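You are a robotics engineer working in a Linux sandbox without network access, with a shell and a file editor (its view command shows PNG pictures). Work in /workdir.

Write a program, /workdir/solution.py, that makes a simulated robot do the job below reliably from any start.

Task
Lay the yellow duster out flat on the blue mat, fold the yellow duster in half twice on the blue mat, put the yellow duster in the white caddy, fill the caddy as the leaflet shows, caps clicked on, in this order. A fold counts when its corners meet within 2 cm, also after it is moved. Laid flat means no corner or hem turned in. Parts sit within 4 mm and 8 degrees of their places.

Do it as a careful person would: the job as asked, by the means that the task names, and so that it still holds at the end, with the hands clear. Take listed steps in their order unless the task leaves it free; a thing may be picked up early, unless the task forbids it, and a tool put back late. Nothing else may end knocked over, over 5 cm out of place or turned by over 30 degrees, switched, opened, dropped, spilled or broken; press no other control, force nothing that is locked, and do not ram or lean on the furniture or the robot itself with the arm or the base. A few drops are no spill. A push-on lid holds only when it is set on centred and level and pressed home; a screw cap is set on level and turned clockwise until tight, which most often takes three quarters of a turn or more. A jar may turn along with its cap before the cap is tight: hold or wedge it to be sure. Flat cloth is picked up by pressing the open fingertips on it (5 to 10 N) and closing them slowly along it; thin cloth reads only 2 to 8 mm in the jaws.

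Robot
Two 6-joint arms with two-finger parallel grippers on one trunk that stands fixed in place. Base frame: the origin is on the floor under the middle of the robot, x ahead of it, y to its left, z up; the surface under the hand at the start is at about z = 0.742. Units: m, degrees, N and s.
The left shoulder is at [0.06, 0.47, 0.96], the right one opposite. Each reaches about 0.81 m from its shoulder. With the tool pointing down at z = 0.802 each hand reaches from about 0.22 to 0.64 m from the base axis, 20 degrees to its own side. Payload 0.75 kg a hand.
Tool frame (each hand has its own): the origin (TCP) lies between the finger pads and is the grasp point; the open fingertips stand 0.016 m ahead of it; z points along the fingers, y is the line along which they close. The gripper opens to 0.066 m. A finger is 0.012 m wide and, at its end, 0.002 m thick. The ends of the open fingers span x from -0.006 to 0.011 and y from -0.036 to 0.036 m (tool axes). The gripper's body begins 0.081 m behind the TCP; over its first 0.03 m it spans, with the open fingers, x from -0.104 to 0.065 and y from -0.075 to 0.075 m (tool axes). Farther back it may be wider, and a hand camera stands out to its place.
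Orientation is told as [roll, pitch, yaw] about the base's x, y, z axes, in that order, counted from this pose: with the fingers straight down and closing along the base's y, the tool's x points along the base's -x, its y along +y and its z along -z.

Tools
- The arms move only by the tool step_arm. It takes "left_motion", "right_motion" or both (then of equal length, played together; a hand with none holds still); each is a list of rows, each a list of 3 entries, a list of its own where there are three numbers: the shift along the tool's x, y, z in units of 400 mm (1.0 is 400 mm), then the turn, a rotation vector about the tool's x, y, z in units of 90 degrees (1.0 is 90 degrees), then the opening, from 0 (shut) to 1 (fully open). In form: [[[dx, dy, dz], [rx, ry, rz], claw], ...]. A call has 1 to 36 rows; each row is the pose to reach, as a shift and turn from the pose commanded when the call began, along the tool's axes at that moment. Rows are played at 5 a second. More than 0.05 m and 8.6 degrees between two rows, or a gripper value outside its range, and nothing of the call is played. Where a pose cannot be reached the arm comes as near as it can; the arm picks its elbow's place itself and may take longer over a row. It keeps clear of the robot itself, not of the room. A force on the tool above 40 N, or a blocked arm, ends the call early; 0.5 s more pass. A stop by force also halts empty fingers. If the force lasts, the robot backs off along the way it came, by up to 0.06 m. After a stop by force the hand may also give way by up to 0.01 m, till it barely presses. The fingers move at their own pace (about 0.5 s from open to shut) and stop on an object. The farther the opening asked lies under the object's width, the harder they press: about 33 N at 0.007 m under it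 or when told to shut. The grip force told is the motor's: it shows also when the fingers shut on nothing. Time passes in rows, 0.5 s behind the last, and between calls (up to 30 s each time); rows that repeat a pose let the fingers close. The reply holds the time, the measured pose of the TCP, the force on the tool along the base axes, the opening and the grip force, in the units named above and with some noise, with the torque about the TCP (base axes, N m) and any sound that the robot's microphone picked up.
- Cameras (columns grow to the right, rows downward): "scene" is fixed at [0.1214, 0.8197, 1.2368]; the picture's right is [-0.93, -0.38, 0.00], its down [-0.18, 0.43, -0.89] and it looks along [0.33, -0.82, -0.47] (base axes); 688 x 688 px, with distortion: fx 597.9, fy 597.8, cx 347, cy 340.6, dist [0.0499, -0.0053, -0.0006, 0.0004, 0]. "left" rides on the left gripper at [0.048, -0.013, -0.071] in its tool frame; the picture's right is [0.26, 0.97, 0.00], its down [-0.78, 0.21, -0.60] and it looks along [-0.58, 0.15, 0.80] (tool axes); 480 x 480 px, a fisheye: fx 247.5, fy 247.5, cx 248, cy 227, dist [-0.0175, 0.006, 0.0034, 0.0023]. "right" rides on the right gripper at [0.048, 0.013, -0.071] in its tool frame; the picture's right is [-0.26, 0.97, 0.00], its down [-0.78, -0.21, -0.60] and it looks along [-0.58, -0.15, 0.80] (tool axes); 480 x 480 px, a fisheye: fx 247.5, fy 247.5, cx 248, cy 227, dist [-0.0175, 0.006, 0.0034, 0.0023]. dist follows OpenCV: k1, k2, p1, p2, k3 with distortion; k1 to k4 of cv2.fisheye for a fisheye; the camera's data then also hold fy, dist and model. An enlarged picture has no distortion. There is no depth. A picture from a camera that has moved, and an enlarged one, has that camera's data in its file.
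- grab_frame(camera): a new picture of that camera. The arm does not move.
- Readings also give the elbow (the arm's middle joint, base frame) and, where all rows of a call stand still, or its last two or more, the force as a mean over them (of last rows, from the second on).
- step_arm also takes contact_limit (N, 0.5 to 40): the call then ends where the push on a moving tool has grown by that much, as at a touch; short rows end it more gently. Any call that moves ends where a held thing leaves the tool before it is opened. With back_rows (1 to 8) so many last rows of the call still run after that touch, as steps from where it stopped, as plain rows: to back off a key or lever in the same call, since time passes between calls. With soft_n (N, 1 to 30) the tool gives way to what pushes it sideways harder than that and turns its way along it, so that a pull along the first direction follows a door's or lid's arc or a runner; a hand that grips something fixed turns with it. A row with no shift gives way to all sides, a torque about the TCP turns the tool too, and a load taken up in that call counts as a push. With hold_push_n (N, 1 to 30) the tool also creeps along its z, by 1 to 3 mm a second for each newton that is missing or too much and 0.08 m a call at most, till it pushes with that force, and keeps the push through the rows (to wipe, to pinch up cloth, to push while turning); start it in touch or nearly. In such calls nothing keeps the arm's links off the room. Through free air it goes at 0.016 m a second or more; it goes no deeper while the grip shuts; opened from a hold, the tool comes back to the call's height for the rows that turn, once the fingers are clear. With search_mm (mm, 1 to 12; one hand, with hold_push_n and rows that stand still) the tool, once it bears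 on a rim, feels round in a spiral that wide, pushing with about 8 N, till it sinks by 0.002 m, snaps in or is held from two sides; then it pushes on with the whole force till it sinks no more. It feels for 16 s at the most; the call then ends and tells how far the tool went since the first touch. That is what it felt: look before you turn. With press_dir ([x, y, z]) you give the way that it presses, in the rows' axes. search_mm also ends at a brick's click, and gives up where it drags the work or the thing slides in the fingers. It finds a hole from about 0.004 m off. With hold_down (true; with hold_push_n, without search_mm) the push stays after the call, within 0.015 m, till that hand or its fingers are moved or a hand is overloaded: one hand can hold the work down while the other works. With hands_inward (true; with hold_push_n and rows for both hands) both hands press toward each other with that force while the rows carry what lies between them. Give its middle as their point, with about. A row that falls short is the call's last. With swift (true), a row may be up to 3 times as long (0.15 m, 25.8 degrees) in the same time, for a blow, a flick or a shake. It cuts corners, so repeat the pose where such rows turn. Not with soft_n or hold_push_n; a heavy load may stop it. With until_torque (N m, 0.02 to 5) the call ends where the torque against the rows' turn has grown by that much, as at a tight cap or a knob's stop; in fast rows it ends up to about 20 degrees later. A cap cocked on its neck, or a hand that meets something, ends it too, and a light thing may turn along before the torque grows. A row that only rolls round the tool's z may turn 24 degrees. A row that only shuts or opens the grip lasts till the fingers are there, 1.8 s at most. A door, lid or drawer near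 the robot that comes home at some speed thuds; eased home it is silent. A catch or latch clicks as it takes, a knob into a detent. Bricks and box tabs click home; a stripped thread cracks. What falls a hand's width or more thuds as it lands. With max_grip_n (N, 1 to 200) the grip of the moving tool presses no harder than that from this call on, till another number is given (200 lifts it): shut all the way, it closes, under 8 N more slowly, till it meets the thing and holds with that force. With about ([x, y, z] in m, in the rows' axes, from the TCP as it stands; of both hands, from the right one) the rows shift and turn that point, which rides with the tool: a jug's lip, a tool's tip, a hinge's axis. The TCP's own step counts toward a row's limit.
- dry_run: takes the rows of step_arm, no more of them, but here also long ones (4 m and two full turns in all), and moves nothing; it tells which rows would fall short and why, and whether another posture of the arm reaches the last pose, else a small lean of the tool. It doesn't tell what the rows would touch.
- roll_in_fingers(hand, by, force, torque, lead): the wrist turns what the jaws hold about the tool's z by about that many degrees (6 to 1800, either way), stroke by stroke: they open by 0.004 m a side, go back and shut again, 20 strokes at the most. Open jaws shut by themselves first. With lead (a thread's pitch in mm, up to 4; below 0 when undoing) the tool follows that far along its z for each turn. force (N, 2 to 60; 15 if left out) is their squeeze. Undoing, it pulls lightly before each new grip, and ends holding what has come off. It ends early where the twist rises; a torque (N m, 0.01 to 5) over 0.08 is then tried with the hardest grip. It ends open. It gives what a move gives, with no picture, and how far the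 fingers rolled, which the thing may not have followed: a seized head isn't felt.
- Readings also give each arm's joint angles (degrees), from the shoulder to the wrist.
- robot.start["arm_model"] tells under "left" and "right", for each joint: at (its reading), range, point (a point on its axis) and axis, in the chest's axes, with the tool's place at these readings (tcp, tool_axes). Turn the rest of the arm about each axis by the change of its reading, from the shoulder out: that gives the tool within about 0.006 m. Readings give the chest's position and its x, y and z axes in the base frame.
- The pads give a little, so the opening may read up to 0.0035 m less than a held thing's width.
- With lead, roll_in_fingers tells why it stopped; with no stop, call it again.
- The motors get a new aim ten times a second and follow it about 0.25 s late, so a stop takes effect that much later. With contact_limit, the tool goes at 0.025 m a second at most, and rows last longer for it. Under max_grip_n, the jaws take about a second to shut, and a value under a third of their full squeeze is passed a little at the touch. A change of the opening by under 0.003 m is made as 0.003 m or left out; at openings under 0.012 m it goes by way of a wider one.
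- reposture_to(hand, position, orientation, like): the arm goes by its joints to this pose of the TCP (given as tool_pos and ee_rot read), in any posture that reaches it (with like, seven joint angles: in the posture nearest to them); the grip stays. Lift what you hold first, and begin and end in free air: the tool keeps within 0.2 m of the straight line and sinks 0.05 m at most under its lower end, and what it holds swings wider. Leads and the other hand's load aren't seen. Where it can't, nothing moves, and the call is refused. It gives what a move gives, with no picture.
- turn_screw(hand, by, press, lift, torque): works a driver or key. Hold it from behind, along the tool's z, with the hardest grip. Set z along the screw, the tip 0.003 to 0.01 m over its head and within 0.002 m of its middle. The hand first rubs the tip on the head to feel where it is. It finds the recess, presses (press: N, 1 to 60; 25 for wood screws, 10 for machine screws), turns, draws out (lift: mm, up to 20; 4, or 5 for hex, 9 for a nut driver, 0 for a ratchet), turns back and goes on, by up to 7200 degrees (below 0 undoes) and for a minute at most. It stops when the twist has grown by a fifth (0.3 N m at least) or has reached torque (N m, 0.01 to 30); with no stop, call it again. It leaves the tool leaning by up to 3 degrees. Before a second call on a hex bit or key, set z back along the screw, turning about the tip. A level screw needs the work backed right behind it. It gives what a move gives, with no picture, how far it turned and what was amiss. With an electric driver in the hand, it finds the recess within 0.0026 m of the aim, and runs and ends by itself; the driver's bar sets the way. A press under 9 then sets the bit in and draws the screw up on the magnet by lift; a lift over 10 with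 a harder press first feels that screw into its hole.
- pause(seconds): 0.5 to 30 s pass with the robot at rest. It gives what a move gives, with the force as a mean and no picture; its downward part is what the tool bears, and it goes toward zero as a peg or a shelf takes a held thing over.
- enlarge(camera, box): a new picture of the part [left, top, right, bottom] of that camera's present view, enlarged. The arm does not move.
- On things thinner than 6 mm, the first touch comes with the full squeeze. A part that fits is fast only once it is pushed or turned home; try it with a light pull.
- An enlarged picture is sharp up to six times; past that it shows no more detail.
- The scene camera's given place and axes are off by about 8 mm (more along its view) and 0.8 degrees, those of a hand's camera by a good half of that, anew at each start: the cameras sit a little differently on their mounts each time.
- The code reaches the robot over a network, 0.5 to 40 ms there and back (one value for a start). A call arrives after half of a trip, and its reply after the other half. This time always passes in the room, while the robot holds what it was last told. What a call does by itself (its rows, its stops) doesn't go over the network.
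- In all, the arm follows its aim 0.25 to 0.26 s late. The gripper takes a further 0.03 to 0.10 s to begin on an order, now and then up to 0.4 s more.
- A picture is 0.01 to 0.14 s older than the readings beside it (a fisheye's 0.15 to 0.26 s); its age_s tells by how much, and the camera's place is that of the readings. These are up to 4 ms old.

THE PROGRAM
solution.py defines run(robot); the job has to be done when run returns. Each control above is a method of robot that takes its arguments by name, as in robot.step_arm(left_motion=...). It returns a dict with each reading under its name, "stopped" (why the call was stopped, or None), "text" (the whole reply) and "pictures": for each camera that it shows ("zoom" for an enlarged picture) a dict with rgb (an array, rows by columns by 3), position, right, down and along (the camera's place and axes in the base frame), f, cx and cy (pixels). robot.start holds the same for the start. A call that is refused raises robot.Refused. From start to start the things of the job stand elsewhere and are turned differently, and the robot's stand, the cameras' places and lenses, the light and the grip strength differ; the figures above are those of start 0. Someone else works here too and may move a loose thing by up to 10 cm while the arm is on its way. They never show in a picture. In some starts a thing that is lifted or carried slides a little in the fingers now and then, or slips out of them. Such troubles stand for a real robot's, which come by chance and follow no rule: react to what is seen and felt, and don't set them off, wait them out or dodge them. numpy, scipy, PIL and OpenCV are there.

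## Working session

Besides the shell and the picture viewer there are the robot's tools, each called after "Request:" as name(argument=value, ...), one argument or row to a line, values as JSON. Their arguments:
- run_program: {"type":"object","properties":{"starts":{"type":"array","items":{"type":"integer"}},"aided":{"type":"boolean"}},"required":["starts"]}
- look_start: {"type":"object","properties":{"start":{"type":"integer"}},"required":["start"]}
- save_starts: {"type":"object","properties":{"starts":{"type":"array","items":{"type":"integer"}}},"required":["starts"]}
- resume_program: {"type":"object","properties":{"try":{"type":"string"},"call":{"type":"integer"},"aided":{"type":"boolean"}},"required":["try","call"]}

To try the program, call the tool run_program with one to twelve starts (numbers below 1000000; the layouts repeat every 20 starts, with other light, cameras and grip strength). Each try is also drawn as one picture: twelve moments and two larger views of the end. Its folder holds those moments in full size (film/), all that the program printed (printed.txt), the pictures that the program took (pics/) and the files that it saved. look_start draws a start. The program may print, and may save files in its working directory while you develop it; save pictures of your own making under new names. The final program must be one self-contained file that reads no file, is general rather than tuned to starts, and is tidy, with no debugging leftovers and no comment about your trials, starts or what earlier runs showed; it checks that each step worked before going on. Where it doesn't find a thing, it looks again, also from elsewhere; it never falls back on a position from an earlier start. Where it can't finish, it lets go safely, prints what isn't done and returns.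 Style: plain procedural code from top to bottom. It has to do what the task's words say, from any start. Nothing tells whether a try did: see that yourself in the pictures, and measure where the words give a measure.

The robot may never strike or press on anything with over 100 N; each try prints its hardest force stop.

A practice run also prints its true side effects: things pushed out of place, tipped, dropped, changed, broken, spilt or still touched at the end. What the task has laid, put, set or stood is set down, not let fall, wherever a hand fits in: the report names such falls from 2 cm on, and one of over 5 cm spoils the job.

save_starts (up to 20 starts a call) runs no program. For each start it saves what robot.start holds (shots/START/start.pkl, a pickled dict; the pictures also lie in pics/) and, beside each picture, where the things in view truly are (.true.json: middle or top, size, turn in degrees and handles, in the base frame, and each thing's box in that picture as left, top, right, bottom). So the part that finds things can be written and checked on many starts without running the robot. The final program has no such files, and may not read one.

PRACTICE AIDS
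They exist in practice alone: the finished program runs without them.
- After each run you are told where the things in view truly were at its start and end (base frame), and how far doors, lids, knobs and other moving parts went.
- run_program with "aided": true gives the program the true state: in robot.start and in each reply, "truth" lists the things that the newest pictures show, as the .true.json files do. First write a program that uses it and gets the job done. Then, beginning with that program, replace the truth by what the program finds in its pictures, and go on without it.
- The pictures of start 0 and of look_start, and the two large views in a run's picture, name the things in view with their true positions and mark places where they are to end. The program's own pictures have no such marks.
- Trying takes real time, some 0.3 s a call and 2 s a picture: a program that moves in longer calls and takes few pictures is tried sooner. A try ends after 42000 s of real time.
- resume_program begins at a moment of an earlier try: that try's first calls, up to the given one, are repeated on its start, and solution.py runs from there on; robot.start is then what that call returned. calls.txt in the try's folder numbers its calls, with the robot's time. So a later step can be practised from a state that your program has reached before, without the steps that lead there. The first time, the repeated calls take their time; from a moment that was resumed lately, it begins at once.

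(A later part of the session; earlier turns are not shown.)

```bash
cd /workdir && cat src/i_unfold.py src/j_fold.py
```

```text
# ---------------------------------------------------------------- laying the duster out


def by_nearness(corners):
    """The near and the far corners of a quadrangle, each by the hand on its side."""
    turns = [np.roll(corners, -i, 0) for i in range(4)]
    near_left, near_right, far_right, far_left = max(turns, key=lambda c: unit(c[2] + c[3] - c[0] - c[1])[0])
    return {"left": near_left, "right": near_right}, {"left": far_left, "right": far_right}


def is_corner(cloth, point):
    return any(norm(tip["at"] - point) < 0.011 and 60 < tip["angle"] < 112 for tip in cloth["tips"])


def is_hem(cloth, a, b, shortest):
    return is_corner(cloth, a) and is_corner(cloth, b) and shortest < norm(a - b) < SIDE_LENGTH + 0.02 and bulge(cloth["outline"], a, b) < 0.022


def is_square(cloth, share, shortest):
    corners = cloth["corners"]
    return cloth["share"] > share and all(is_hem(cloth, a, b, shortest) for a, b in zip(corners, np.roll(corners, 1, 0)))


def fetch(cloth, toward, attempt):
    """Take the duster by one corner, if it can be the farthest toward a direction, and drag it out on the mat."""
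    inset, opening = ((0.022, 0.04), (0.032, 0.05), (0.045, 0.04))[attempt % 3]
    tips = sorted(cloth["tips"], key=lambda tip: 0.0006 * max(0, tip["angle"] - 110) - tip["at"] @ toward)
    for tip in tips + [dict(at=cloth["centre"], inward=-toward)]:
        hands = sorted(HANDS, key=lambda hand: SIDE[hand] * (-0.08 - tip["at"][1]))
        for hand in hands if (tip["at"] + inset * tip["inward"])[0] > S["mat"][0] - MAT_HALF[0] + 0.01 else []:
            for _, goal in corner_options(hand, tip["at"], tip["inward"], inset, opening, 0.3)[:1]:
                snap(cloth, {hand: goal}, 'fetch')  #DBG
                return pinch({hand: goal}) and drag_out(hand)
    return False


def promise(cloth, a, b, kite):
    """How well the duster should open when it hangs from two tips. What hung lowest last time lies nearest, and is a true corner."""
    length = norm(a["at"] - b["at"])
    sharp = np.prod([np.interp(tip["angle"], [100, 140], [1, 0.5]) for tip in (a, b)])
    if kite:
        return np.exp((length - 0.4) / 0.05) * sharp
    lowest = min(a["at"][0], b["at"][0]) - cloth["outline"][:, 0].min()
    return (sharp * np.exp(-((length - 0.295) / 0.07) ** 2) * np.interp(lowest, [0.01, 0.1], [1, 0.6])
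            * np.interp(bulge(cloth["outline"], a["at"], b["at"]), [0.01, 0.06], [1, 0.4]))


def best_pair(cloth, kite, attempt):
    """Poses with which to take the duster by the two tips that promise most, or None.

    Where two corners may lie on each other, the pinch is set back so that it takes the upper one alone."""
    pairs = [(promise(cloth, left, right, kite), left, right) for left in cloth["tips"] for right in cloth["tips"]
             if norm(left["at"] - right["at"]) > 0.15 and abs(wrap(angle_of(left["at"] - right["at"]) - 90)) < 100]
    best = None
    for worth, left, right in sorted(pairs, key=lambda pair: -pair[0]):
        if best is not None and worth < best[0]:
            break
        skew, options = wrap(angle_of(left["at"] - right["at"]) - 90), {}
        for hand, tip in zip(HANDS, (left, right)):
            doubled = not kite and cloth["share"] < 0.7 and tip["angle"] > 72
            inset, opening = (((0.038, 0.036), (0.055, 0.04), (0.022, 0.036)) if doubled else ((0.025, 0.044), (0.035, 0.05), (0.02, 0.044)))[attempt % 3]
            options[hand] = corner_options(hand, tip["at"], tip["inward"], inset, opening, 0.3, skew - SIDE[hand] * 35)
        found = pair_poses(options)
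        if found and (best is None or worth * (1 - 0.03 * found[0]) > best[0]):
            best = worth * (1 - 0.03 * found[0]), found[1]


def spread_away(goals):
    """Lift the duster by two points and lay it down away from the robot; aslant if it hangs by its diagonal."""
    centre = work_centre()
    near = np.array([max(0.27, centre[0] - 0.21), centre[1]])
    if not pinch(goals):
        return False
    hang_up(near, 0.33, 90, 0.02)
    if not still_held():
        return False
    span = stretch(0.39)
    if span < 0.325:
        lay_down(near, centre + [0.15, 0], 0.33, 90, span)
    else:
        carry(line_ways([(near + [0.01, 0.04], 0.27, 62, span)]))
        lay_down(near + [0.01, 0.04], np.array([centre[0] + 0.07, S["mat"][1] - 0.005]), 0.27, 62, span)
    let_go(HANDS)
    return True


def near_corner_poses(corners, inset, opening, gives=None):
    near, far = by_nearness(corners)
    inward = {h: unit(unit(far[h] - near[h]) + unit(near[OTHER[h]] - near[h])) for h in HANDS}
    found = pair_poses({h: corner_options(h, near[h] + (gives[h] if gives else 0), inward[h], inset, opening, 3) for h in HANDS})
    return found and found[1]


def square_at(centre, turn=0.0):
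    return centre + SIDE_LENGTH / 2 * np.array([[-1, -1], [1, -1], [1, 1], [-1, 1]]) @ turn_z(turn)[:2, :2].T


def spread_toward(cloth, attempt):
    """Lift the duster by its near corners, lay it down toward the robot and spread the corners out again."""
    inset, opening = V['inset'] + 0.004 * (attempt % 2), V['open'] + 0.006 * (attempt % 2)
    centre, near = work_centre(), by_nearness(cloth["corners"])[0]
    goals = near_corner_poses(cloth["corners"], inset, opening)
    ends = near_corner_poses(square_at(centre), inset, opening, {h: np.array([0, -SIDE[h] * V['give']]) for h in HANDS})
    snap(cloth, goals, 'toward')  #DBG
    if not goals or not ends or not pinch(goals, {h: (V['give'] + 0.002) * unit(near[OTHER[h]] - near[h]) for h in HANDS}):
        return False
    far = np.array([min(centre[0] + 0.21, 0.69), centre[1]])
    span = SIDE_LENGTH - inset * 2 ** 0.5 - 2 * V['give']
    hang_up(far, 0.32, 90, held_span() - span)
    if not still_held():
        return False
    lay_down(far, centre + [inset / 2 ** 0.5 - SIDE_LENGTH / 2 + 0.008, 0], 0.32, 90, span)
    if V['unp']:
        unpinch(ends, {h: np.array([-0.004, SIDE[h] * (V['give'] + 0.005)]) for h in HANDS})
    else:
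        let_go(HANDS)
    return True


def smooth(cloth):
    """Stroke the corners out to where they lie when the duster is flat."""
    corners = cloth["corners"]
    spokes = (corners - corners.mean(0)) @ [1, 1j]
    ideal = square_at(corners.mean(0), np.degrees(np.angle((spokes * 1j ** -np.arange(4)).sum())) + 135)
    for row, ideal_row in zip(by_nearness(corners), by_nearness(ideal)):
        inward = {h: unit(corners.mean(0) - row[h]) for h in HANDS}
        pulls = {h: ideal_row[h] - row[h] for h in HANDS}
        found = pair_poses({h: corner_options(h, row[h], inward[h], 0.028, 0.01, 0) for h in HANDS})
        dbg('smooth', *[(pulls[h] * 1000).round().tolist() for h in HANDS])  #DBG
        if found and max(-pulls[h] @ inward[h] for h in HANDS) > 0.005:
            stroke(found[1], {h: 1.3 * pulls[h] - 0.007 * inward[h] for h in HANDS})


def lay_flat(cloth, toward):
    """Open the duster out, beginning with its corner that lies toward a direction. Returns what is seen of it when it is flat."""
    last, best, idle, finals = None, 0.0, 9, 0
    for step in range(V['steps']):
        near = by_nearness(cloth["corners"])[0]
        best, idle = (cloth["share"], 0) if last and cloth["share"] > best + 0.08 else (best, idle + 1)
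        dbg('STEP', step, last, round(cloth['share'], 3), (norm(cloth['corners'] - np.roll(cloth['corners'], 1, 0)) * 1000).round().tolist(), [is_corner(cloth, c) for c in cloth['corners']], tgaps())  #DBG
        if is_square(cloth, 0.97 - 0.005 * min(finals, 5), 0.299 - 0.001 * min(finals, 5)) and on_mat(cloth["corners"]):
            return cloth
        if idle > 5 or not on_mat(cloth["centre"], 0.06):
            last, best = "kite" if fetch(cloth, toward, step) else None, 0.0
            toward = direction(180 + 40 * (step % 3 - 1)) if last else toward
        elif last != "smoothed" and is_square(cloth, 0.915, 0.28) and on_mat(cloth["corners"]):
            snap(cloth, {}, 'smooth')  #DBG
            smooth(cloth)
            last = "smoothed"
        elif cloth["share"] > 0.72 and is_hem(cloth, near["left"], near["right"], 0.285 if last == "laid" else 0.295) and last != "missed":
            last = "spread" if spread_toward(cloth, finals) else "missed"
            finals += 1
        else:
            goals = best_pair(cloth, last == "kite", idle)
            snap(cloth, goals, 'pair')  #DBG
            last = "laid" if goals and spread_away(goals) else last
        cloth = find_cloth(work_centre() if last else cloth["centre"])
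    raise GiveUp("the duster does not lie flat")


# ---------------------------------------------------------------- folding the duster and putting it away

LAYER = 0.0013


def tipped(R, toward, by):
    """Tool axes swung so that the fingers point more toward a direction of the plan."""
    return rotvec(np.radians(by) * np.cross(at_height(toward, 0), UP)) @ R


def pointing(hand, xy, height, R, toward, wish):
    """A pose with the shut fingertips at xy, swung toward a direction as nearly by the wished angle, and sideways as little, as reach and room allow."""
    room, side = obstacles(), direction(angle_of(toward) + 90)
    swings = [(by, aside) for by in np.arange(-50, 51, 2.5) for aside in np.arange(-40, 41, 2.5)]
    for by, aside in sorted(swings, key=lambda swing: (swing[0] - wish) ** 2 + V['aside'] * swing[1] ** 2):
        goal = tips_at(xy, MAT_Z + height, tipped(tipped(R, side, aside), toward, by), 0.0)
        if reachable(hand, *goal[:2], 0.004):
            body = fine_balls(*goal[:2], 0.012)
            if gap(body, room) > 0.005 and (body[:, 2] - body[:, 3])[body[:, 3] > 0].min() > MAT_Z + 0.004:
                return goal
    dbg('unreached', hand, np.round(xy, 3), height)  #DBG
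    return holding(hand, xy, height, yaw_of(R))


def far_hand():
    """The hand that takes the far side of the strip for the second fold."""
    return "right" if S["mat"][1] < 0.035 else "left"


def fold_over(start, end, heading):
    """Lift the held line, so that the cloth falls in half, and lay it down along a way."""
    (left, _), (right, _) = grip_of("left"), grip_of("right")
    middle, back, half = (left + right) / 2, unit(start - end), (norm(left - right) - V['slack']) / 2 * direction(heading)
    axes = {h: turn_z(wrap(heading - angle_of(left - right))) @ S["aim"][h][1] for h in HANDS}

    marks = [(middle, 0.1), (middle, 0.175), ((middle + start) / 2, 0.18), (start, 0.18)] + [(start + t * (end - start), h) for t, h in V['lay']]
    inner = min(HANDS, key=lambda h: SIDE[h] * half[0])
    for _ in range(4):
        ways = {h: [pointing(h, xy + SIDE[h] * half, height, axes[h], back, V['lean']) for xy, height in marks] for h in HANDS}
        if way_gap(ways) > 0.012:
            break
        axes[inner] = tipped(axes[inner], -SIDE[inner] * half, 4)
    move({h: way[:4] for h, way in ways.items()}, step=0.03, hold=2)
    peek('left', 'hang', 0.14)  #DBG
    if not still_held():
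        return False
    move({h: way[4:] for h, way in ways.items()}, step=V['lay_step'], hold=1)
    peek('left', 'down', 0.14)  #DBG
    let_go(HANDS)
    return True


def first_fold(cloth):
    """Lift the duster by the middles of its sides and lay it down away from the robot, the lower half a little longer."""
    near, far = by_nearness(cloth["corners"])
    middles = {h: (near[h] + far[h]) / 2 + V['mid_off'] * unit(near[h] - far[h]) for h in HANDS}
    across = unit(middles["left"] - middles["right"])
    found = pair_poses({h: pinch_options(h, middles[h] - SIDE[h] * V['mid_in'] * across, angle_of(across), V['mid'], 20, -SIDE[h] * 90) for h in HANDS})
    snap(cloth, found[1], 'flat')  #DBG
    if not found or not pinch(found[1]):
        return False
    tcloth('pinched')  #DBG
    end = np.array([max(S["mat"][0] - MAT_HALF[0] + 0.025, 0.305) + 0.145, S["mat"][1] + np.clip(SIDE[far_hand()] * 0.06 - S["mat"][1], -0.03, 0.04)])
    return fold_over(end - [0.21, 0], end, 90)


def hem_at(view, near, inward):
    """Where the duster begins, on the line through a point."""
    line = near + np.arange(-0.03, 0.03, 0.0005)[:, None] * inward
    seen = sample(cloth_mask(view).astype(np.float32), project(view, np.c_[line, np.full(len(line), MAT_Z + 0.001)])[None])[0]
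    return line[np.argmax(seen > 0.5)]


def second_fold(cloth):
    """Lift the strip by its middle and lay it down toward the caddy. At the open side the fingertips bear on the lower hem."""
    near, far = by_nearness(cloth["corners"])
    outer, inner = far_hand(), OTHER[far_hand()]
    hem, crease = (near["left"] + near["right"]) / 2, (far["left"] + far["right"]) / 2
    inward = direction(angle_of(near["left"] + far["left"] - near["right"] - far["right"]) - 90)
    middle = (hem + crease) / 2
    hem, crease = edge_at(cloth, middle, inward), edge_at(cloth, middle, -inward)

    def poses():
        options = {inner: [o for o in pinch_options(inner, hem + (0.005 + V['n_in']) * inward, angle_of(inward), V['n_open'], 20, angle_of(inward)) if -o[1][1][2, 2] < np.cos(np.radians(V['n_tilt']))],
                   outer: pinch_options(outer, crease + (0.005 - V['c_in']) * inward, angle_of(inward), V['c_open'], 20, angle_of(inward))}
        return pair_poses(options)

    found = poses()
    snap(cloth, found and found[1], 'strip')  #DBG
    if not found:
        return False
    travel({h: raised(goal, 0.05) for h, goal in found[1].items()}, hold=1)
    before = hem  #DBG
    hem = hem_at(look(inner, box_round(hem, 0.04)), hem, inward)
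    dbg('hem', before.round(4), hem.round(4), crease.round(4)); peek(inner, 'hover')  #DBG
    found = poses()
    if not found or not pinch(found[1]):
        return False
    move({h: (S["aim"][h][0] + 0.02 * UP,) for h in HANDS}, step=0.02, hold=1)
    peek(inner, 'lifted', 0.059)  #DBG
    x = (grip_of("left")[0] + grip_of("right")[0])[0] / 2
    end = np.array([x, max(S["mat"][1] - MAT_HALF[1] + 0.035, -0.1) if outer == "right" else 0.0])
    reach = np.sqrt(0.72 ** 2 - (grip_of("right")[0][0] - S["shoulder"]["right"][0]) ** 2) + S["shoulder"]["right"][1]
    return fold_over(np.array([x, min(end[1] + 0.23, reach)]), end, 90 + SIDE[inner] * 90)


def edge_at(cloth, near, inward):
    """The point of the outline on the line through a point, on the side that inward points away from."""
    off = cloth["outline"] - near
    return near + inward * (off[np.abs(cross(off, inward)) < 0.012] @ inward).min()


def sweep_axes(hand, points, inward):
    """The most upright tool axes, closing along inward, that reach all the points; or None."""
    for skew in (0, 7.5, 15, 22.5):
        heading = bearing(hand, points[0]) + wrap(angle_of(inward) + 90 - bearing(hand, points[0]), 180)
        heading += skew * np.sign(wrap(bearing(hand, points[0]) - heading))
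        tilt = least_tilt(hand, points, heading, 45, 0.006, V['tilt']) or least_tilt(hand, points, heading, 45, 0.006)
        if tilt is not None:
            return facing(heading, tilt)
    return None


def sweep_up(hand, edge, inward, R, layers, depth):
    """Pin all layers with one fingertip, and with the other sweep their edge up against it. Returns where they were pinned."""
    pin, thick = edge + depth * inward, layers * LAYER * V['thick']
    along = R[:2, 1] * np.sign(R[:2, 1] @ inward)

    def bearing_pose(opening):
        roll = np.degrees(np.arcsin(thick / max(opening, 3.5 * thick)))
        height = ground_at(edge) + 0.0055 * np.sqrt(1 - R[2, 2] ** 2) - 0.001 + min(thick, opening / 3.5) / 2
        return tips_at(pin - along * max(opening, 0.006) / 2, height, tipped(R, along, roll), opening)

    first = bearing_pose(depth + V['outside'])
    approach({hand: first})
    if not press_down({hand: first}, V['press']):
        return None
    peek(hand, 'pressed')  #DBG
    openings = np.linspace(first[2], 0.006, V['rows'] + 1)[1:]
    for part in np.array_split(openings, V['calls']):  #DBG
        follow({hand: [pressed(hand, bearing_pose(opening), V['press']) for opening in part]}, max_grip_n=CLOTH_GRIP)  #DBG
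        peek(hand, 'pin %s' % ((pose(hand)[0] + pose(hand)[1] @ TIP + at_height(along, 0) * width(hand) / 2 - at_height(pin, MAT_Z)) * 1000).round(1))  #DBG
    set_jaws({hand: 0.0}, hold=1, max_grip_n=CLOTH_GRIP)
    peek(hand, 'shut')  #DBG
    move({hand: tips_at(pin + 0.004 * inward, MAT_Z + 0.03, R, 0.0)}, step=0.015, hold=1)
    peek(hand, 'lifted')  #DBG
    return pin if has_cloth(hand) else None


def put_away(cloth):
    """Take the folded duster up by its right side and draw it over the caddy's wall into the tray."""
    near, far = by_nearness(cloth["corners"])
    inward = unit(near["left"] + far["left"] - near["right"] - far["right"])
    edge = edge_at(cloth, (near["right"] + far["right"]) / 2, inward)
    depth, length = V['depth3'], np.ptp(cloth["outline"] @ inward)
    R = sweep_axes("right", [at_height(edge + 0.01 * inward, MAT_Z + z) for z in (0.01, 0.05)], inward)
    snap(cloth, [edge], 'packet')  #DBG
    pin = None if R is None else sweep_up("right", edge, inward, R, 4, depth)
    if pin is None:
        let_go(["right"])
        return False
    R = turn_z(wrap(S["caddy"][2] + 90 - angle_of(inward))) @ R
    back, last = direction(S["caddy"][2] + 90), depth - length / 2 - 0.006
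    marks = [(max(0.15, (pin - S["caddy"][:2]) @ back - 0.09), 0.05), (0.09, 0.075), (0.0, 0.075), (last + 0.01, 0.05), (last, 0.02)]
    way = [pointing("right", caddy_point([0, across]), height, R, back, 0) for across, height in marks]
    move({"right": way[:2]}, step=0.02, hold=1); peek('right', 'wall', 0.12)  #DBG
    move({"right": way[2:]}, step=0.02)
    peek('right', 'in', 0.12)  #DBG
    let_go(["right"], 0.03)
    return True
```

```bash
cd /workdir && cat dev/devtools.py dev/e11.py dev/e12.py dev/an21.py
```

```text
# ================= development only =================
import os, pickle, time, json, traceback
np.set_printoptions(precision=4, suppress=True, linewidth=170)
DEV = dict(log=[], t0=time.time(), n=0)
def dbg(*a):
    with open('dbg.txt', 'a') as f:
        print('[%d %.0fs]' % (DEV['n'], S['reply']['t'] if 'reply' in S else 0), *a, file=f)
def start_no():
    return int(os.getcwd().split('start')[-1].split('_')[0])
class Spy:
    def __init__(s, robot): s.r = robot; s.start = robot.start; s.Refused = robot.Refused
    def __getattr__(s, name):
        def call(**kw):
            r = getattr(s.r, name)(**kw)
            DEV['n'] += 1
            if r.get('truth'): DEV['truth'] = {**DEV.get('truth', {}), **{t['name'] + ('2' if t['name'] == 'white caddy' and 'centre' in t else ''): t for t in r['truth']}}
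            e = {k: v for k, v in r.items() if k not in ('pictures',)}
            e.update(n=DEV['n'], wall=time.time() - DEV['t0'], call=name, kw=kw, aim=dict(S.get('aim', {})), command=dict(S.get('command', {})))
            DEV['log'].append(e)
            if r.get('stopped'): dbg('STOP', r['stopped'])
            for k in r:
                if 'sound' in k or 'heard' in k: dbg('SOUND', k, r[k])
            return r
        return call
def truth(name): return DEV['truth'][name]
_look = look
def look(camera, around=None):
    v = _look(camera, around)
    v['n'] = DEV['n']
    DEV['log'][-1]['view'] = {k: x for k, x in v.items() if k != 'rgb'}
    DEV['log'][-1]['view']['_live'] = v if 'mat' not in S else None
    return v
def state(): return {k: v for k, v in S.items() if k not in ('robot', 'tables')}
def checkpoint(name):
    pickle.dump((DEV['n'], state()), open('ck_%s.pkl' % name, 'wb')); dbg('CHECKPOINT', name, DEV['n'])
def restore(robot, path):
    n, st = pickle.load(open(path, 'rb')); S.clear(); S.update(st); S['robot'] = robot; DEV['n'] = n; S.setdefault('adrift', set()); S['tables'] = {}
def dev_run(robot, body):
    spy = Spy(robot)
    DEV['truth'] = {t['name'] + ('2' if t['name'] == 'white caddy' and 'centre' in t else ''): t for t in robot.start.get('truth') or []}
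    try: body(spy)
    except Exception:
        dbg(traceback.format_exc()); print(traceback.format_exc().strip().split("\n")[-1])
    finally:
        for e in DEV['log']:
            if 'view' in e:
                live = e['view'].pop('_live')
                if live is not None: e['view'].update(p=live['p'], R=live['R'])
        dbg('wall', round(time.time() - DEV['t0']))
        pickle.dump((DEV['log'], state()), open('log.pkl', 'wb'))
def to_mine(p):
    t = truth('blue mat')['top']; p = np.array(p, float)
    return (p - [t[0], t[1], 0]) @ turn_z(S['mat'][2]).T + [S['mat'][0], S['mat'][1], 0]
def true_corners(): return to_mine(truth('yellow duster')['own_corners'])
def tcloth(tag=''):
    if 'yellow duster' in DEV.get('truth', {}): dbg('T', tag, *tgaps(), ((true_corners() - [0, 0, MAT_Z]) * 1000).round().astype(int).tolist())
def load_run(name):
    import glob
    d = glob.glob('/workdir/runs/' + name)[0]
    log, st = pickle.load(open(d + '/log.pkl', 'rb')); S.clear(); S.update(st); S.setdefault('adrift', set()); S['tables'] = {}
    files = [f for f in sorted(glob.glob(d + '/pics/*.png'), key=lambda f: int(os.path.basename(f).split('_')[0])) if not os.path.basename(f).startswith('000')]
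    es = [e for e in log if 'view' in e]
    files = files[len(files) - len(es):] if len(files) > len(es) else files
    for e, f in zip(es, files): e['view']['file'] = f; e['view']['truth'] = e.get('truth')
    return log, [e['view'] for e in es]
def img(v):
    if 'rgb' not in v: v['rgb'] = cv2.imread(v['file'])[..., ::-1].copy()
    return v
def grid(ims, cols, out='/workdir/v/a.png'):
    h = max(i.shape[0] for i in ims); w = max(i.shape[1] for i in ims)
    ims = [np.pad(i, ((0, h - i.shape[0]), (0, w - i.shape[1]), (0, 0))) for i in ims]
    while len(ims) % cols: ims.append(ims[0] * 0)
    cv2.imwrite(out, np.vstack([np.hstack(ims[i:i + cols]) for i in range(0, len(ims), cols)])[..., ::-1])
def true_parts():
    for n, t in [('bottle', 'screen mist bottle'), ('tube', 'swab tube'), ('brush', 'lens brush'), ('blower', 'air blower'), ('bottle cap', 'bottle cap'), ('tube cap', 'tube cap')]:
        if t in DEV['truth']: S['parts'][n] = (at_height(to_mine(truth(t)['centre']), 0.74), UP)
    m = truth('blue mat')['top']; S['caddy'] = np.r_[to_mine([m[0] - .047, m[1] - .335, 0])[:2], S['mat'][2]]
def plan_image(cloth, marks=(), half=0.25, n=330, centre=None):
    c = cloth['centre'] if centre is None else centre
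    xs = c[0] + np.linspace(half, -half, n); ys = c[1] + np.linspace(half, -half, n)
    P = np.stack([*np.meshgrid(xs, ys, indexing='ij'), np.full((n, n), MAT_Z)], -1)
    ims = [sample(v['rgb'], project(v, P)) for v in cloth['views'][:2]]
    im = np.ascontiguousarray(np.where((ims[0].max(2) < 0.6 * ims[-1].max(2))[..., None], ims[-1], ims[0]))
    px = lambda p: (int(round((c[1] + half - p[1]) / (2 * half) * (n - 1))), int(round((c[0] + half - p[0]) / (2 * half) * (n - 1))))
    for p in cloth['outline'][::3]: cv2.circle(im, px(p), 0, (255, 0, 0), -1)
    for i, t in enumerate(cloth['tips']): cv2.putText(im, str(i), px(t['at'] - 0.015 * t['inward'] + [-.005, .005]), 0, 0.4, (255, 255, 255), 1)
    for p in cloth.get('true', []): cv2.circle(im, px(p), 4, (255, 0, 255) if p[2] > 0.752 else (0, 0, 0), 1)
    for p in marks: cv2.drawMarker(im, px(p), (0, 255, 0), cv2.MARKER_CROSS, 9, 2)
    return im
def tgaps():
    if 'yellow duster' not in DEV.get('truth', {}): return ''
    C = true_corners(); return truth('yellow duster')['lies_open'], np.round([norm(C[i] - C[j]) * 1000 for i, j in ((0, 1), (1, 2), (2, 3), (3, 0), (0, 2), (1, 3))]).astype(int).tolist()
def snap(cloth, marks=(), tag=''):
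    marks = [g[0] + g[1] @ TIP for g in marks.values()] if isinstance(marks, dict) else marks or ()
    if 'yellow duster' in DEV.get('truth', {}) and DEV['log'][-1].get('truth') is not None:
        cloth['true'] = true_corners(); cloth['open'] = truth('yellow duster')['lies_open']
    im = plan_image(cloth, marks)
    cv2.putText(im, '%d n%d %s open %s' % (start_no(), DEV['n'], tag, cloth.get('open')), (3, 12), 0, 0.42, (255, 255, 255), 1)
    cv2.imwrite('snap_%04d.png' % DEV['n'], im[..., ::-1])
    pickle.dump({**{k: x for k, x in cloth.items() if k not in ('views', 'cells')}, 'tag': tag, 'marks': marks,
                 'views': [v['n'] for v in cloth['views']]}, open('cloth_%04d.pkl' % DEV['n'], 'wb'))

TN = {'bottle': 'screen mist bottle', 'tube': 'swab tube', 'brush': 'lens brush', 'blower': 'air blower', 'bottle cap': 'bottle cap', 'tube cap': 'tube cap'}
def off_truth(name, place):
    t = DEV.get('truth', {}).get(TN[name])
    if not t or 'blue mat' not in DEV['truth']: return ''
    return 'err %s tilt %.1f/%s' % (((middle_of(name, place) - to_mine(t['centre'])) * 1000).round(1).tolist(), np.degrees(np.arccos(min(1, place[1][2]))), t.get('tilt'))
def load_truth(log):
    DEV['truth'] = {}
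    for l in log:
        for t in l.get('truth') or []: DEV['truth'].setdefault(t['name'] + ('2' if t['name'] == 'white caddy' and 'centre' in t else ''), t)
def true_off(name):
    T = DEV.get('truth', {}); t = T.get(TN[name])
    if not t: return ''
    if name in CAP_ON:
        b = CAP_ON[name][0]; ref = np.array(T[TN[b]]['centre']) + [0, 0, CAP_ON[name][1] - PARTS[b][1] / 2 + PARTS[name][1] / 2]
    else:
        if 'white caddy' not in T: return ''
        ref = np.array(T['white caddy']['top']) + [WELL_ROW, WELLS[name][0], PARTS[name][1] / 2]
    return ((np.array(t['centre']) - ref) * 1000).round(1).tolist(), t.get('tilt')
def peek(hand, tag, half=0.04, scene=True):
    dbg('P', tag, 'w', width(hand), 'f', S['reply'][hand + '_grip_force'], 'F', S['reply'][hand + '_force'], 'miss', (miss(hand) * 1000).round(1).tolist()); tcloth(tag)
    if V.get('peek'):
        p, R = pose(hand); tip = p + R @ TIP
        box = np.array([tip + half * np.array([a, b, c]) for a in (-1, 1) for b in (-1, 1) for c in (-0.5, 0.5)])
        cam = hand if half < 0.06 else 'scene'
        im = cv2.resize(look(cam, box)['rgb'], (400, 400), interpolation=cv2.INTER_AREA)
        cv2.putText(im, '%d %s' % (DEV['n'], tag), (3, 16), 0, 0.55, (255, 255, 255), 1); cv2.imwrite('peek_%04d.png' % DEV['n'], im[..., ::-1])
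def variant():
    f='/workdir/dev/queue.txt'; lines=open(f).read().strip().split('\n')
    open(f,'w').write('\n'.join(lines[1:] or lines)); dbg('VARIANT',lines[0]); return eval(lines[0])
def saved_cloth(path): return pickle.load(open('/workdir/runs/'+path,'rb'))
def body(robot):
    k=start_no()//20%12
    V.update(steps=12,unp=[4,4,0][k%3],give=[0.008,0.003][k//3%2],inset=0.018,open=0.032,mid=[0.044,0.032][k%2],mid_in=0.013,
             c_in=0.022,c_open=0.034,back=[0.033,0.026][k//2%2],m_in=0.014,m_open=0.04,inset3=0.025,open3=0.06,put=['stack','closed'][k//6],put_unp=k%2)
    begin(robot); views=calibrate(); dbg(V)
    heap=describe_cloth(views)
    find_caddy(); search_parts(list(SHAPES)); clear_mat(views,heap['centre'])
    cloth=lay_flat(find_cloth(heap['centre']),unit([1,-0.35])); checkpoint('flat'); tcloth('FLAT')
    loose=OTHER[closed_side()]
    for _ in range(2):
        ok=first_fold(cloth); cloth=find_cloth(work_centre())
        if ok: break
    tcloth('FOLD1'); checkpoint('f1')
    near,far=by_nearness(cloth['corners'])
    for row,other in ((near,far),(far,near)):
        v=close_look(loose,row[loose],unit(unit(other[loose]-row[loose])+unit(row[closed_side()]-row[loose]))); dbg('close',v is not None)
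    if cloth['share']>0.6: return
    ok=second_fold(cloth); cloth=find_cloth(work_centre()); tcloth('FOLD2'); checkpoint('f2')
    at=by_nearness(cloth['corners'])[0][loose]; close_look(loose,at,unit(cloth['centre']-at))
    if cloth['share']>0.33: snap(cloth,(),'bad'); return
    put_away(cloth)
    cloth=survey(S['caddy'][:2]); tcloth('TRAY'); snap(cloth,(),'tray'); checkpoint('tray')
    at=by_nearness(cloth['corners'])[0]['right']; close_look('right',at,unit(cloth['centre']-at))
def body(robot):
    V.update(peek=1,mid=0.044,mid_in=0.013,mid_off=0.006,lean=5,aside=2,slack=0.002,lay=((0.08,0.145),(0.35,0.10),(0.6,0.055),(0.8,0.03),(1,0.02)),lay_step=0.025,n_in=0.004,n_open=0.044,n_tilt=26,c_in=0.008,c_open=0.044,tilt=7.5,thick=1.0,outside=0.008,press=8,rows=6,calls=3,depth3=0.035)
    V.update(variant())
    restore(robot,'/workdir/runs/035_start4317/ck_flat.pkl')
    cloth=find_cloth(work_centre()); tcloth('FLAT')
    ok=first_fold(cloth); cloth=find_cloth(work_centre()); tcloth('FOLD1'); checkpoint('f1')
    if not ok: return
    ok=second_fold(cloth); cloth=find_cloth(work_centre()); tcloth('FOLD2'); checkpoint('f2'); snap(cloth,(),'packet')
import sys,glob,re,numpy as np
for d in sorted(glob.glob('/workdir/runs/'+sys.argv[1])):
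    L=open(d+'/dbg.txt').read().split('\n'); rec={}
    for i,l in enumerate(L):
        m=re.search(r'T (FLAT|pinched|hang|down|FOLD1) .*(\[\[.*\]\])',l)
        if m and m.group(1) not in rec: rec[m.group(1)]=np.array(eval(m.group(2)),float)
        if m and m.group(1)=='pinched' and 'nip' not in rec: rec['nip']=L[i-1]
    if 'down' not in rec: continue
    F=rec['FLAT']; o=np.argsort(F[:,0]); near=sorted(o[:2],key=lambda i:-F[i,1]); far=sorted(o[2:],key=lambda i:-F[i,1])
    s=d[-4:]
    for n,f in zip(near,far):
        P,H,D=rec['pinched'],rec['hang'],rec['down']
        s+=' | len %3d z %2d %2d take %3d %3d hang far-longer %3d splay %3d down %3d'%(np.linalg.norm(F[n]-F[f]),F[n,2],F[f,2],P[n,0]-F[n,0],F[f,0]-P[f,0],H[n,2]-H[f,2],np.linalg.norm((H[n]-H[f])[:2]),np.linalg.norm(D[n]-D[f]))
    print(s,re.findall(r"\('[lr]', (\d+), -?\d+, ([\d.]+)",rec['nip']))
```

```bash
cd /workdir && cat src/k_partsee.py
```

```text
# ---------------------------------------------------------------- seeing the parts

GRAIN = 0.00025


def part_table(name):
    """Signed distance to a part's surface, by height along its axis (from -0.04) and distance from the axis."""
    if name not in S["tables"]:
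        heights, radii = np.array(SHAPES[name]).T / 1000
        z, r = np.meshgrid(np.arange(-0.04, 0.16, GRAIN), np.arange(0, 0.06, GRAIN), indexing="ij")
        inside = r < np.interp(z, heights, radii, left=-1, right=-1)
        S["tables"][name] = GRAIN * np.where(inside, 0.5 - ndimage.distance_transform_edt(inside), ndimage.distance_transform_edt(~inside) - 0.5)
    return S["tables"][name]


def off_part(name, place, points):
    """Signed distance from points to a part whose place is its foot and its axis."""
    along = (points - place[0]) @ place[1]
    across = norm(points - place[0] - along[..., None] * place[1])
    beyond = np.hypot(np.maximum(0, np.abs(along - 0.06) - 0.1), np.maximum(0, across - 0.06))
    return ndimage.map_coordinates(part_table(name), [(along + 0.04) / GRAIN, across / GRAIN], order=1, mode="nearest") + beyond


def middle_of(name, place):
    return place[0] + place[1] * PARTS[name][1] / 2


def off_outline(name, place, eye, directions):
    """By how much rays pass a part; below zero where they go through it."""
    depth, reach = directions @ (middle_of(name, place) - eye), PARTS[name][1] / 2 + 0.01
    for count in (25, 9):
        depths = depth[:, None] + np.linspace(-reach, reach, count)
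        offs = off_part(name, place, eye + directions[:, None] * depths[..., None])
        depth, reach = depths[np.arange(len(depth)), offs.argmin(1)], 2 * reach / (count - 1)
    return offs.min(1)


def on_label(name, place, eye, directions):
    """Tells which rays pass a part at the height of its label, whose edges are no outline."""
    bands, lean = COLOURS[name][1:], directions @ place[1]
    height = ((eye - place[0]) @ place[1] - lean * (directions @ (eye - place[0]))) / (1.0001 - lean ** 2)
    return (len(bands) > 1) & (bands[0][1] - 6 < 1000 * height) & (1000 * height < bands[-1][0] + 6)


def colour_mask(view, colour):
    if colour not in view:
        h, s, v = hsv(view)
        view[colour] = {"teal": (h > 162) & (h < 194) & (s > 0.38) & (v > 22), "orange": (h > 20) & (h < 39.5) & (s > 0.62) & (v > 35),
                        "red": ((h < 17) | (h > 340)) & (s > 0.36) & (v > 18), "dark": (v < 62) & (s < 0.36),
                        "plain": ((s < 0.3) & (v > 66)) | ((h > 200) & (h < 245) & (s > 0.25) & (v > 40))}[colour]
    return view[colour]


def outline_rays(view, mask):
    """Rays to the points where a mask borders on the table, the mat or the caddy."""
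    contours = [c[:, 0] for c in cv2.findContours(tidy(mask).astype(np.uint8), cv2.RETR_LIST, cv2.CHAIN_APPROX_NONE)[0] if len(c) > 12]
    if not contours:
        return np.zeros((0, 3))
    points = np.vstack(contours)
    gy, gx = np.gradient(cv2.GaussianBlur(mask.astype(np.float32), (0, 0), 2))
    outward = -unit(np.c_[gx[points[:, 1], points[:, 0]], gy[points[:, 1], points[:, 0]]])
    steps = np.arange(-3, 4.1, 0.5)
    lines = points[:, None] + outward[:, None] * steps[:, None]
    profile = sample(view["rgb"].astype(np.float32), lines)
    change = profile[:, -2:].mean(1) - profile[:, :2].mean(1)
    share = np.clip(((profile - profile[:, :2].mean(1, keepdims=True)) * change[:, None]).sum(2) / (norm(change)[:, None] ** 2 + 1e-6), 0, 1)
    keep = sample(colour_mask(view, "plain").astype(np.float32), lines[:, -2:]).min(1) > 0.6
    return rays(view, (points + outward * (steps[-1] + 0.25 - share.sum(1) * 0.5)[:, None])[keep])


def rings_of(name, place, count=24):
    """Points round a part at each step of its shape."""
    a = unit(np.cross(place[1], [0.3, 0.9, 0.1] if abs(place[1][2]) > 0.5 else UP))
    around = np.outer(np.cos(np.arange(count) * 2 * np.pi / count), a) + np.outer(np.sin(np.arange(count) * 2 * np.pi / count), np.cross(place[1], a))
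    return np.array([place[0] + z / 1000 * place[1] + r / 1000 * around for z, r in SHAPES[name]])


def in_well(name, place):
    """Tells whether a part's foot is down in its well."""
    return name in WELLS and "caddy" in S and norm((place[0] - well_floor(name))[:2]) < 0.012 and place[0][2] < RIM_Z - 0.002


def drawn(view, name, place):
    """A picture of a part: 2 where it shows its colour, 1 elsewhere on it, 0 beside it."""
    sunk = 1000 * (RIM_Z - place[0][2]) if in_well(name, place) else 0
    image = np.zeros(view["rgb"].shape[:2], np.uint8)
    rings = np.round(np.clip(project(view, rings_of(name, place)), -2000, 2000)).astype(np.int32)
    heights = np.array(SHAPES[name])[:, 0]
    for i in np.argsort(-np.abs((heights[1:] + heights[:-1]) / 2000 - (view["p"] - place[0]) @ place[1])):
        coloured = any(max(low, sunk - 3) <= heights[i] and heights[i + 1] <= high for low, high in COLOURS[name][1:])
        cv2.fillConvexPoly(image, cv2.convexHull(rings[i:i + 2].reshape(-1, 2)), 1 + coloured)
    return image


def fit_part(name, views, place, spread, gate=0.008, axes=np.eye(3)):
    """Fit a part's place to its outline. Its middle shifts along and turns about the axes, within about so much each.

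    Returns the place, and the share of its coloured skin that is seen where it should be."""
    edges = []
    for view in views:
        mask = colour_mask(view, COLOURS[name][0])
        if name == "blower":
            mask = mask | (colour_mask(view, "dark") & ~grow(finger_mask(view), 4 + int(view["f"] / 60)))
        found = thin_out(outline_rays(view, mask), 1500)
        if in_well(name, place):
            at_rim = view["p"] + found * ((RIM_Z - view["p"][2]) / found[:, 2:])
            found = found[norm(at_rim[:, :2] - well_floor(name)[:2]) > WELLS[name][1] + 0.003]
        if len(found):
            offs = np.abs(off_outline(name, place, view["p"], found))
            rivals = [np.abs(off_outline(other, there, view["p"], found)) for other, there in S["parts"].items()
                      if other != name and COLOURS[other][0] == COLOURS[name][0]]
            edges.append((view["p"], thin_out(found[offs < np.min(rivals + [np.full(len(offs), gate)], axis=0)], 160)))
    edges = [(eye, found, np.where(on_label(name, place, eye, found), -0.0007, -1)) for eye, found in edges if len(found) > 5]
    spread = np.array(spread, float)

    def placed(x):
        axis = rotvec(axes @ np.radians(x[3:] * spread[3:])) @ place[1]
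        return middle_of(name, place) + axes @ (x[:3] * spread[:3]) - axis * PARTS[name][1] / 2, axis

    def errors(x, scale):
        e = np.concatenate([np.maximum(off_outline(name, placed(x), eye, found), least) for eye, found, least in edges])
        return np.r_[np.sign(e) * np.sqrt(np.log1p((e / scale) ** 2)), 2 * x]

    x = np.zeros(6)
    for scale in (gate / 2, 0.0012, 0.0005) if edges else ():
        x = least_squares(errors, x, args=(scale,), max_nfev=8, ftol=1e-3).x
    return placed(x), skin_share(name, views, placed(x))


def skin_share(name, views, place):
    """Of the part's coloured skin that is not hidden, the share that shows its colour."""
    right = wrong = 0.0
    for view in views:
        skin = ~grow(drawn(view, name, place) < 2, 2)
        for other, there in S["parts"].items():
            if other != name and norm(middle_of(other, there) - view["p"]) < norm(middle_of(name, place) - view["p"]):
                skin &= drawn(view, other, there) == 0
        right += (skin & colour_mask(view, COLOURS[name][0])).sum() / (skin.sum() + 20)
        wrong += (skin & colour_mask(view, "plain")).sum() / (skin.sum() + 20)
    return (right + 0.01) / (right + wrong + 0.02)


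def locate_parts(views, names):
    """Search the table for parts, and enter those that are found."""
    plan = PLAN[::2, ::2]
    levels = np.arange(0.006, 0.08, 0.008)
    pixels = [[project(view, np.dstack([plan, np.full(plan.shape[:2], TABLE_Z + z)])) for view in views] for z in levels]
    for name in sorted(names, key=lambda name: -PARTS[name][0] * PARTS[name][1]):
        colour, *bands = COLOURS[name]
        signs = []
        for view in views:
            taken = [drawn(view, other, place) for other, place in S["parts"].items() if other != name]
            free = ~grow(np.any(taken, axis=0), 1) if taken else True
            signs.append(((colour_mask(view, colour) - 0.7 * colour_mask(view, "plain")) * free).astype(np.float32))
        score = np.mean([sample(sign, at) for z, level in zip(levels, pixels) if any(a + 3 < 1000 * z < b - 2 for a, b in bands)
                         for sign, at in zip(signs, level)], axis=0)
        score = cv2.GaussianBlur(score, (0, 0), 1.5)
        xy = plan[np.unravel_index(score.argmax(), score.shape)]
        place, share = fit_part(name, views, (at_height(xy, ground_at(xy)), UP), (0.005, 0.005, 0, 0, 0, 0))
        dbg('located', name, round(float(score.max()), 2), round(share, 2), off_truth(name, place))  #DBG
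        if (score.max() > 0.2 and share > 0.8) or (score.max() > 0.33 and share > 0.55):
            S["parts"][name] = place
        else:
            S["parts"].pop(name, None)


def viewpoint(hand, target, distance, swing=0.0):
    """A pose from which the hand looks at a point from about so far, and from one side if it swings."""
    for tilt in np.arange(20, 56, 5):
        R = facing(bearing(hand, target) + swing * (60 - tilt) / 40, tilt)
        p = target - distance * R[:, 2]
        p = at_height(p, max(p[2], 0.9))
        if reachable(hand, p, R, 0.01):
            return p, R, JAW
    R = facing(bearing(hand, target), 10)
    return pulled_in(hand, at_height(target, max(target[2] + distance, 0.9)), R), R, JAW


def search_parts(names):
    """Look for parts where they were last, and then all over the table. Tells whether all were found."""
    for spot in [S["last seen"][name] for name in names if name in S["last seen"]][:1] + list(S["mat"][:2] + np.array([[0.11, 0.33], [0.03, 0.05], [-0.08, 0.36], [0.2, 0.36], [0.05, -0.28], [-0.1, -0.05]])):
        hand = "left" if spot[1] > min(S["mat"][1] - 0.08, 0) else "right"
        views, box = [], box_round(spot, 0.19, 0.83)
        for swing in (-55, 55):
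            travel({hand: viewpoint(hand, at_height(spot, TABLE_Z), 0.27, swing), OTHER[hand]: rest_pose(OTHER[hand])}, hold=1)
            views.append(look(hand, box))
        locate_parts(views + [look("scene", box)], [name for name in names if name not in S["parts"]])
        if all(name in S["parts"] for name in names):
            return True
    return False


# ---------------------------------------------------------------- seeing the caddy

WELLS = {"bottle": (0.0785, 0.0191), "tube": (0.030, 0.0163), "brush": (-0.015, 0.0123), "blower": (-0.071, 0.0243)}      # across, radius
WELL_ROW = 0.147                         # from the middle of the tray
TRAY_HALF = 0.102
RIM_Z, FLOOR_Z = 0.770, 0.745


def well_floor(name):
    return at_height(caddy_point([WELL_ROW, WELLS[name][0]]), FLOOR_Z)


def rim_points(wells):
    """Points along the rims of some wells, and the directions across them, in the caddy's plan."""
    ring = direction(np.arange(0, 360, 10)).T
    return np.vstack([[WELL_ROW, WELLS[name][0]] + WELLS[name][1] * ring for name in wells]), np.tile(ring, (len(wells), 1))


def brightness(view):
    """How bright the white things are; not a number on all else."""
    grey = cv2.GaussianBlur(view["rgb"].astype(np.float32), (0, 0), 0.7).min(2) * np.float32(np.mean(S["gain"].get(view["camera"], 1)))
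    return np.where(hsv(view)[1] < 0.35, grey, np.float32("nan"))


def fit_caddy(views, caddy, wells, steps):
    """Fit the caddy's place, turn and rim height to the bright rims of its wells. Returns these, and how much the rims stand out.

    Each step is a spacing, and how many times it is tried to each side in place, in turn and in height."""
    points, across = rim_points(wells)
    lines = np.array([points + o * across for o in (-0.002, 0, 0.002)])
    pivot = points.mean(0)
    images = [brightness(view) for view in views]
    best = np.r_[caddy[:2] + turn_z(caddy[2])[:2, :2] @ pivot, caddy[2:], RIM_Z][:4]
    for step, *counts in steps:
        shifts = np.stack(np.meshgrid(*[np.arange(-count, count + 1) for count in counts[:1] + counts]), -1).reshape(-1, 4)
        tries = best + step * shifts * [1, 1, 1000, 1]
        places = np.array([np.dstack([t[:2] + (lines - pivot) @ turn_z(t[2])[:2, :2].T, np.full(lines.shape[:2], t[3])]) for t in tries])
        scores = np.zeros(len(tries))
        for view, image in zip(views, images):
            seen = sample(image, project(view, places.reshape(3 * len(tries), -1, 3))).reshape(len(tries), 3, -1)
            scores += np.nan_to_num(np.clip(seen[:, 1] - np.fmax(seen[:, 0], seen[:, 2]), -8, 30)).mean(1) / len(views)
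        pick = (scores - 0.3 * ((tries[:, 3] - RIM_Z) / 0.002) ** 2).argmax()
        best = tries[pick]
    return np.r_[best[:2] - turn_z(best[2])[:2, :2] @ pivot, best[2:]], scores[pick]


def locate_caddy(views):
    """Search the table for the caddy. Returns its place and turn, or None."""
    ridges = 0
    for view in views:
        flat = sample(np.nan_to_num(brightness(view)), project(view, np.dstack([PLAN, np.full(PLAN.shape[:2], RIM_Z)])))
        ridges = ridges + np.minimum(cv2.morphologyEx(flat, cv2.MORPH_TOPHAT, disc(3)), 25)
    ridges = cv2.GaussianBlur(ridges, (0, 0), 1) - cv2.GaussianBlur(ridges, (0, 0), 5)
    walls = [(TRAY_HALF + 0.002) * side + np.outer(np.linspace(-0.1, 0.1, 30), side[::-1]) for side in direction(np.arange(0, 360, 90)).T]
    rims, found = np.vstack([rim_points(WELLS)[0]] + walls), []
    for turn in np.arange(-30, 31, 1.0):
        stencil = np.zeros((281, 281), np.float32)
        np.add.at(stencil, tuple(np.round(rims @ turn_z(turn)[:2, :2].T / CELL + 140).astype(int).T), 1)
        score = cv2.filter2D(ridges, -1, stencil, borderType=cv2.BORDER_CONSTANT)
        found.append((score.max(), *PLAN[np.unravel_index(score.argmax(), score.shape)], turn))
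    dbg('caddy', (max(found)[1:] - np.r_[S['mat'] + [-.047, -.335, 0]]).round(4), round(max(found)[0] / np.median([f[0] for f in found]), 2))  #DBG
    return np.array(max(found)[1:]) if max(found)[0] > 2.5 * np.median([guess[0] for guess in found]) else None


def shift_caddy(caddy):
    """Enter a new place of the caddy. What stands in it goes along."""
    for name in S["stowed"]:
        foot, axis = S["parts"][name]
        S["parts"][name] = at_height(caddy, 0) + turn_z(caddy[2] - S["caddy"][2]) @ (foot - at_height(S["caddy"], 0)), axis
    S["caddy"] = caddy[:3]


def find_caddy():
    """Look for the caddy to the right of the mat."""
    spot = S["caddy"][:2] if "caddy" in S else S["mat"][:2] - [0, MAT_HALF[1] + 0.12]
    for shift in ([0, 0], [0.1, 0], [0, -0.1], [-0.05, 0.15]):
        views = []
        for swing in (-25, 25):
            travel({"right": viewpoint("right", at_height(spot + shift, RIM_Z), 0.27, swing), "left": rest_pose("left")}, hold=1)
            views.append(look("right", box_round(spot + shift, 0.22, RIM_Z)))
        caddy = locate_caddy(views)
        if caddy is not None:
            return shift_caddy(caddy)
    raise GiveUp("the caddy was not found")
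```

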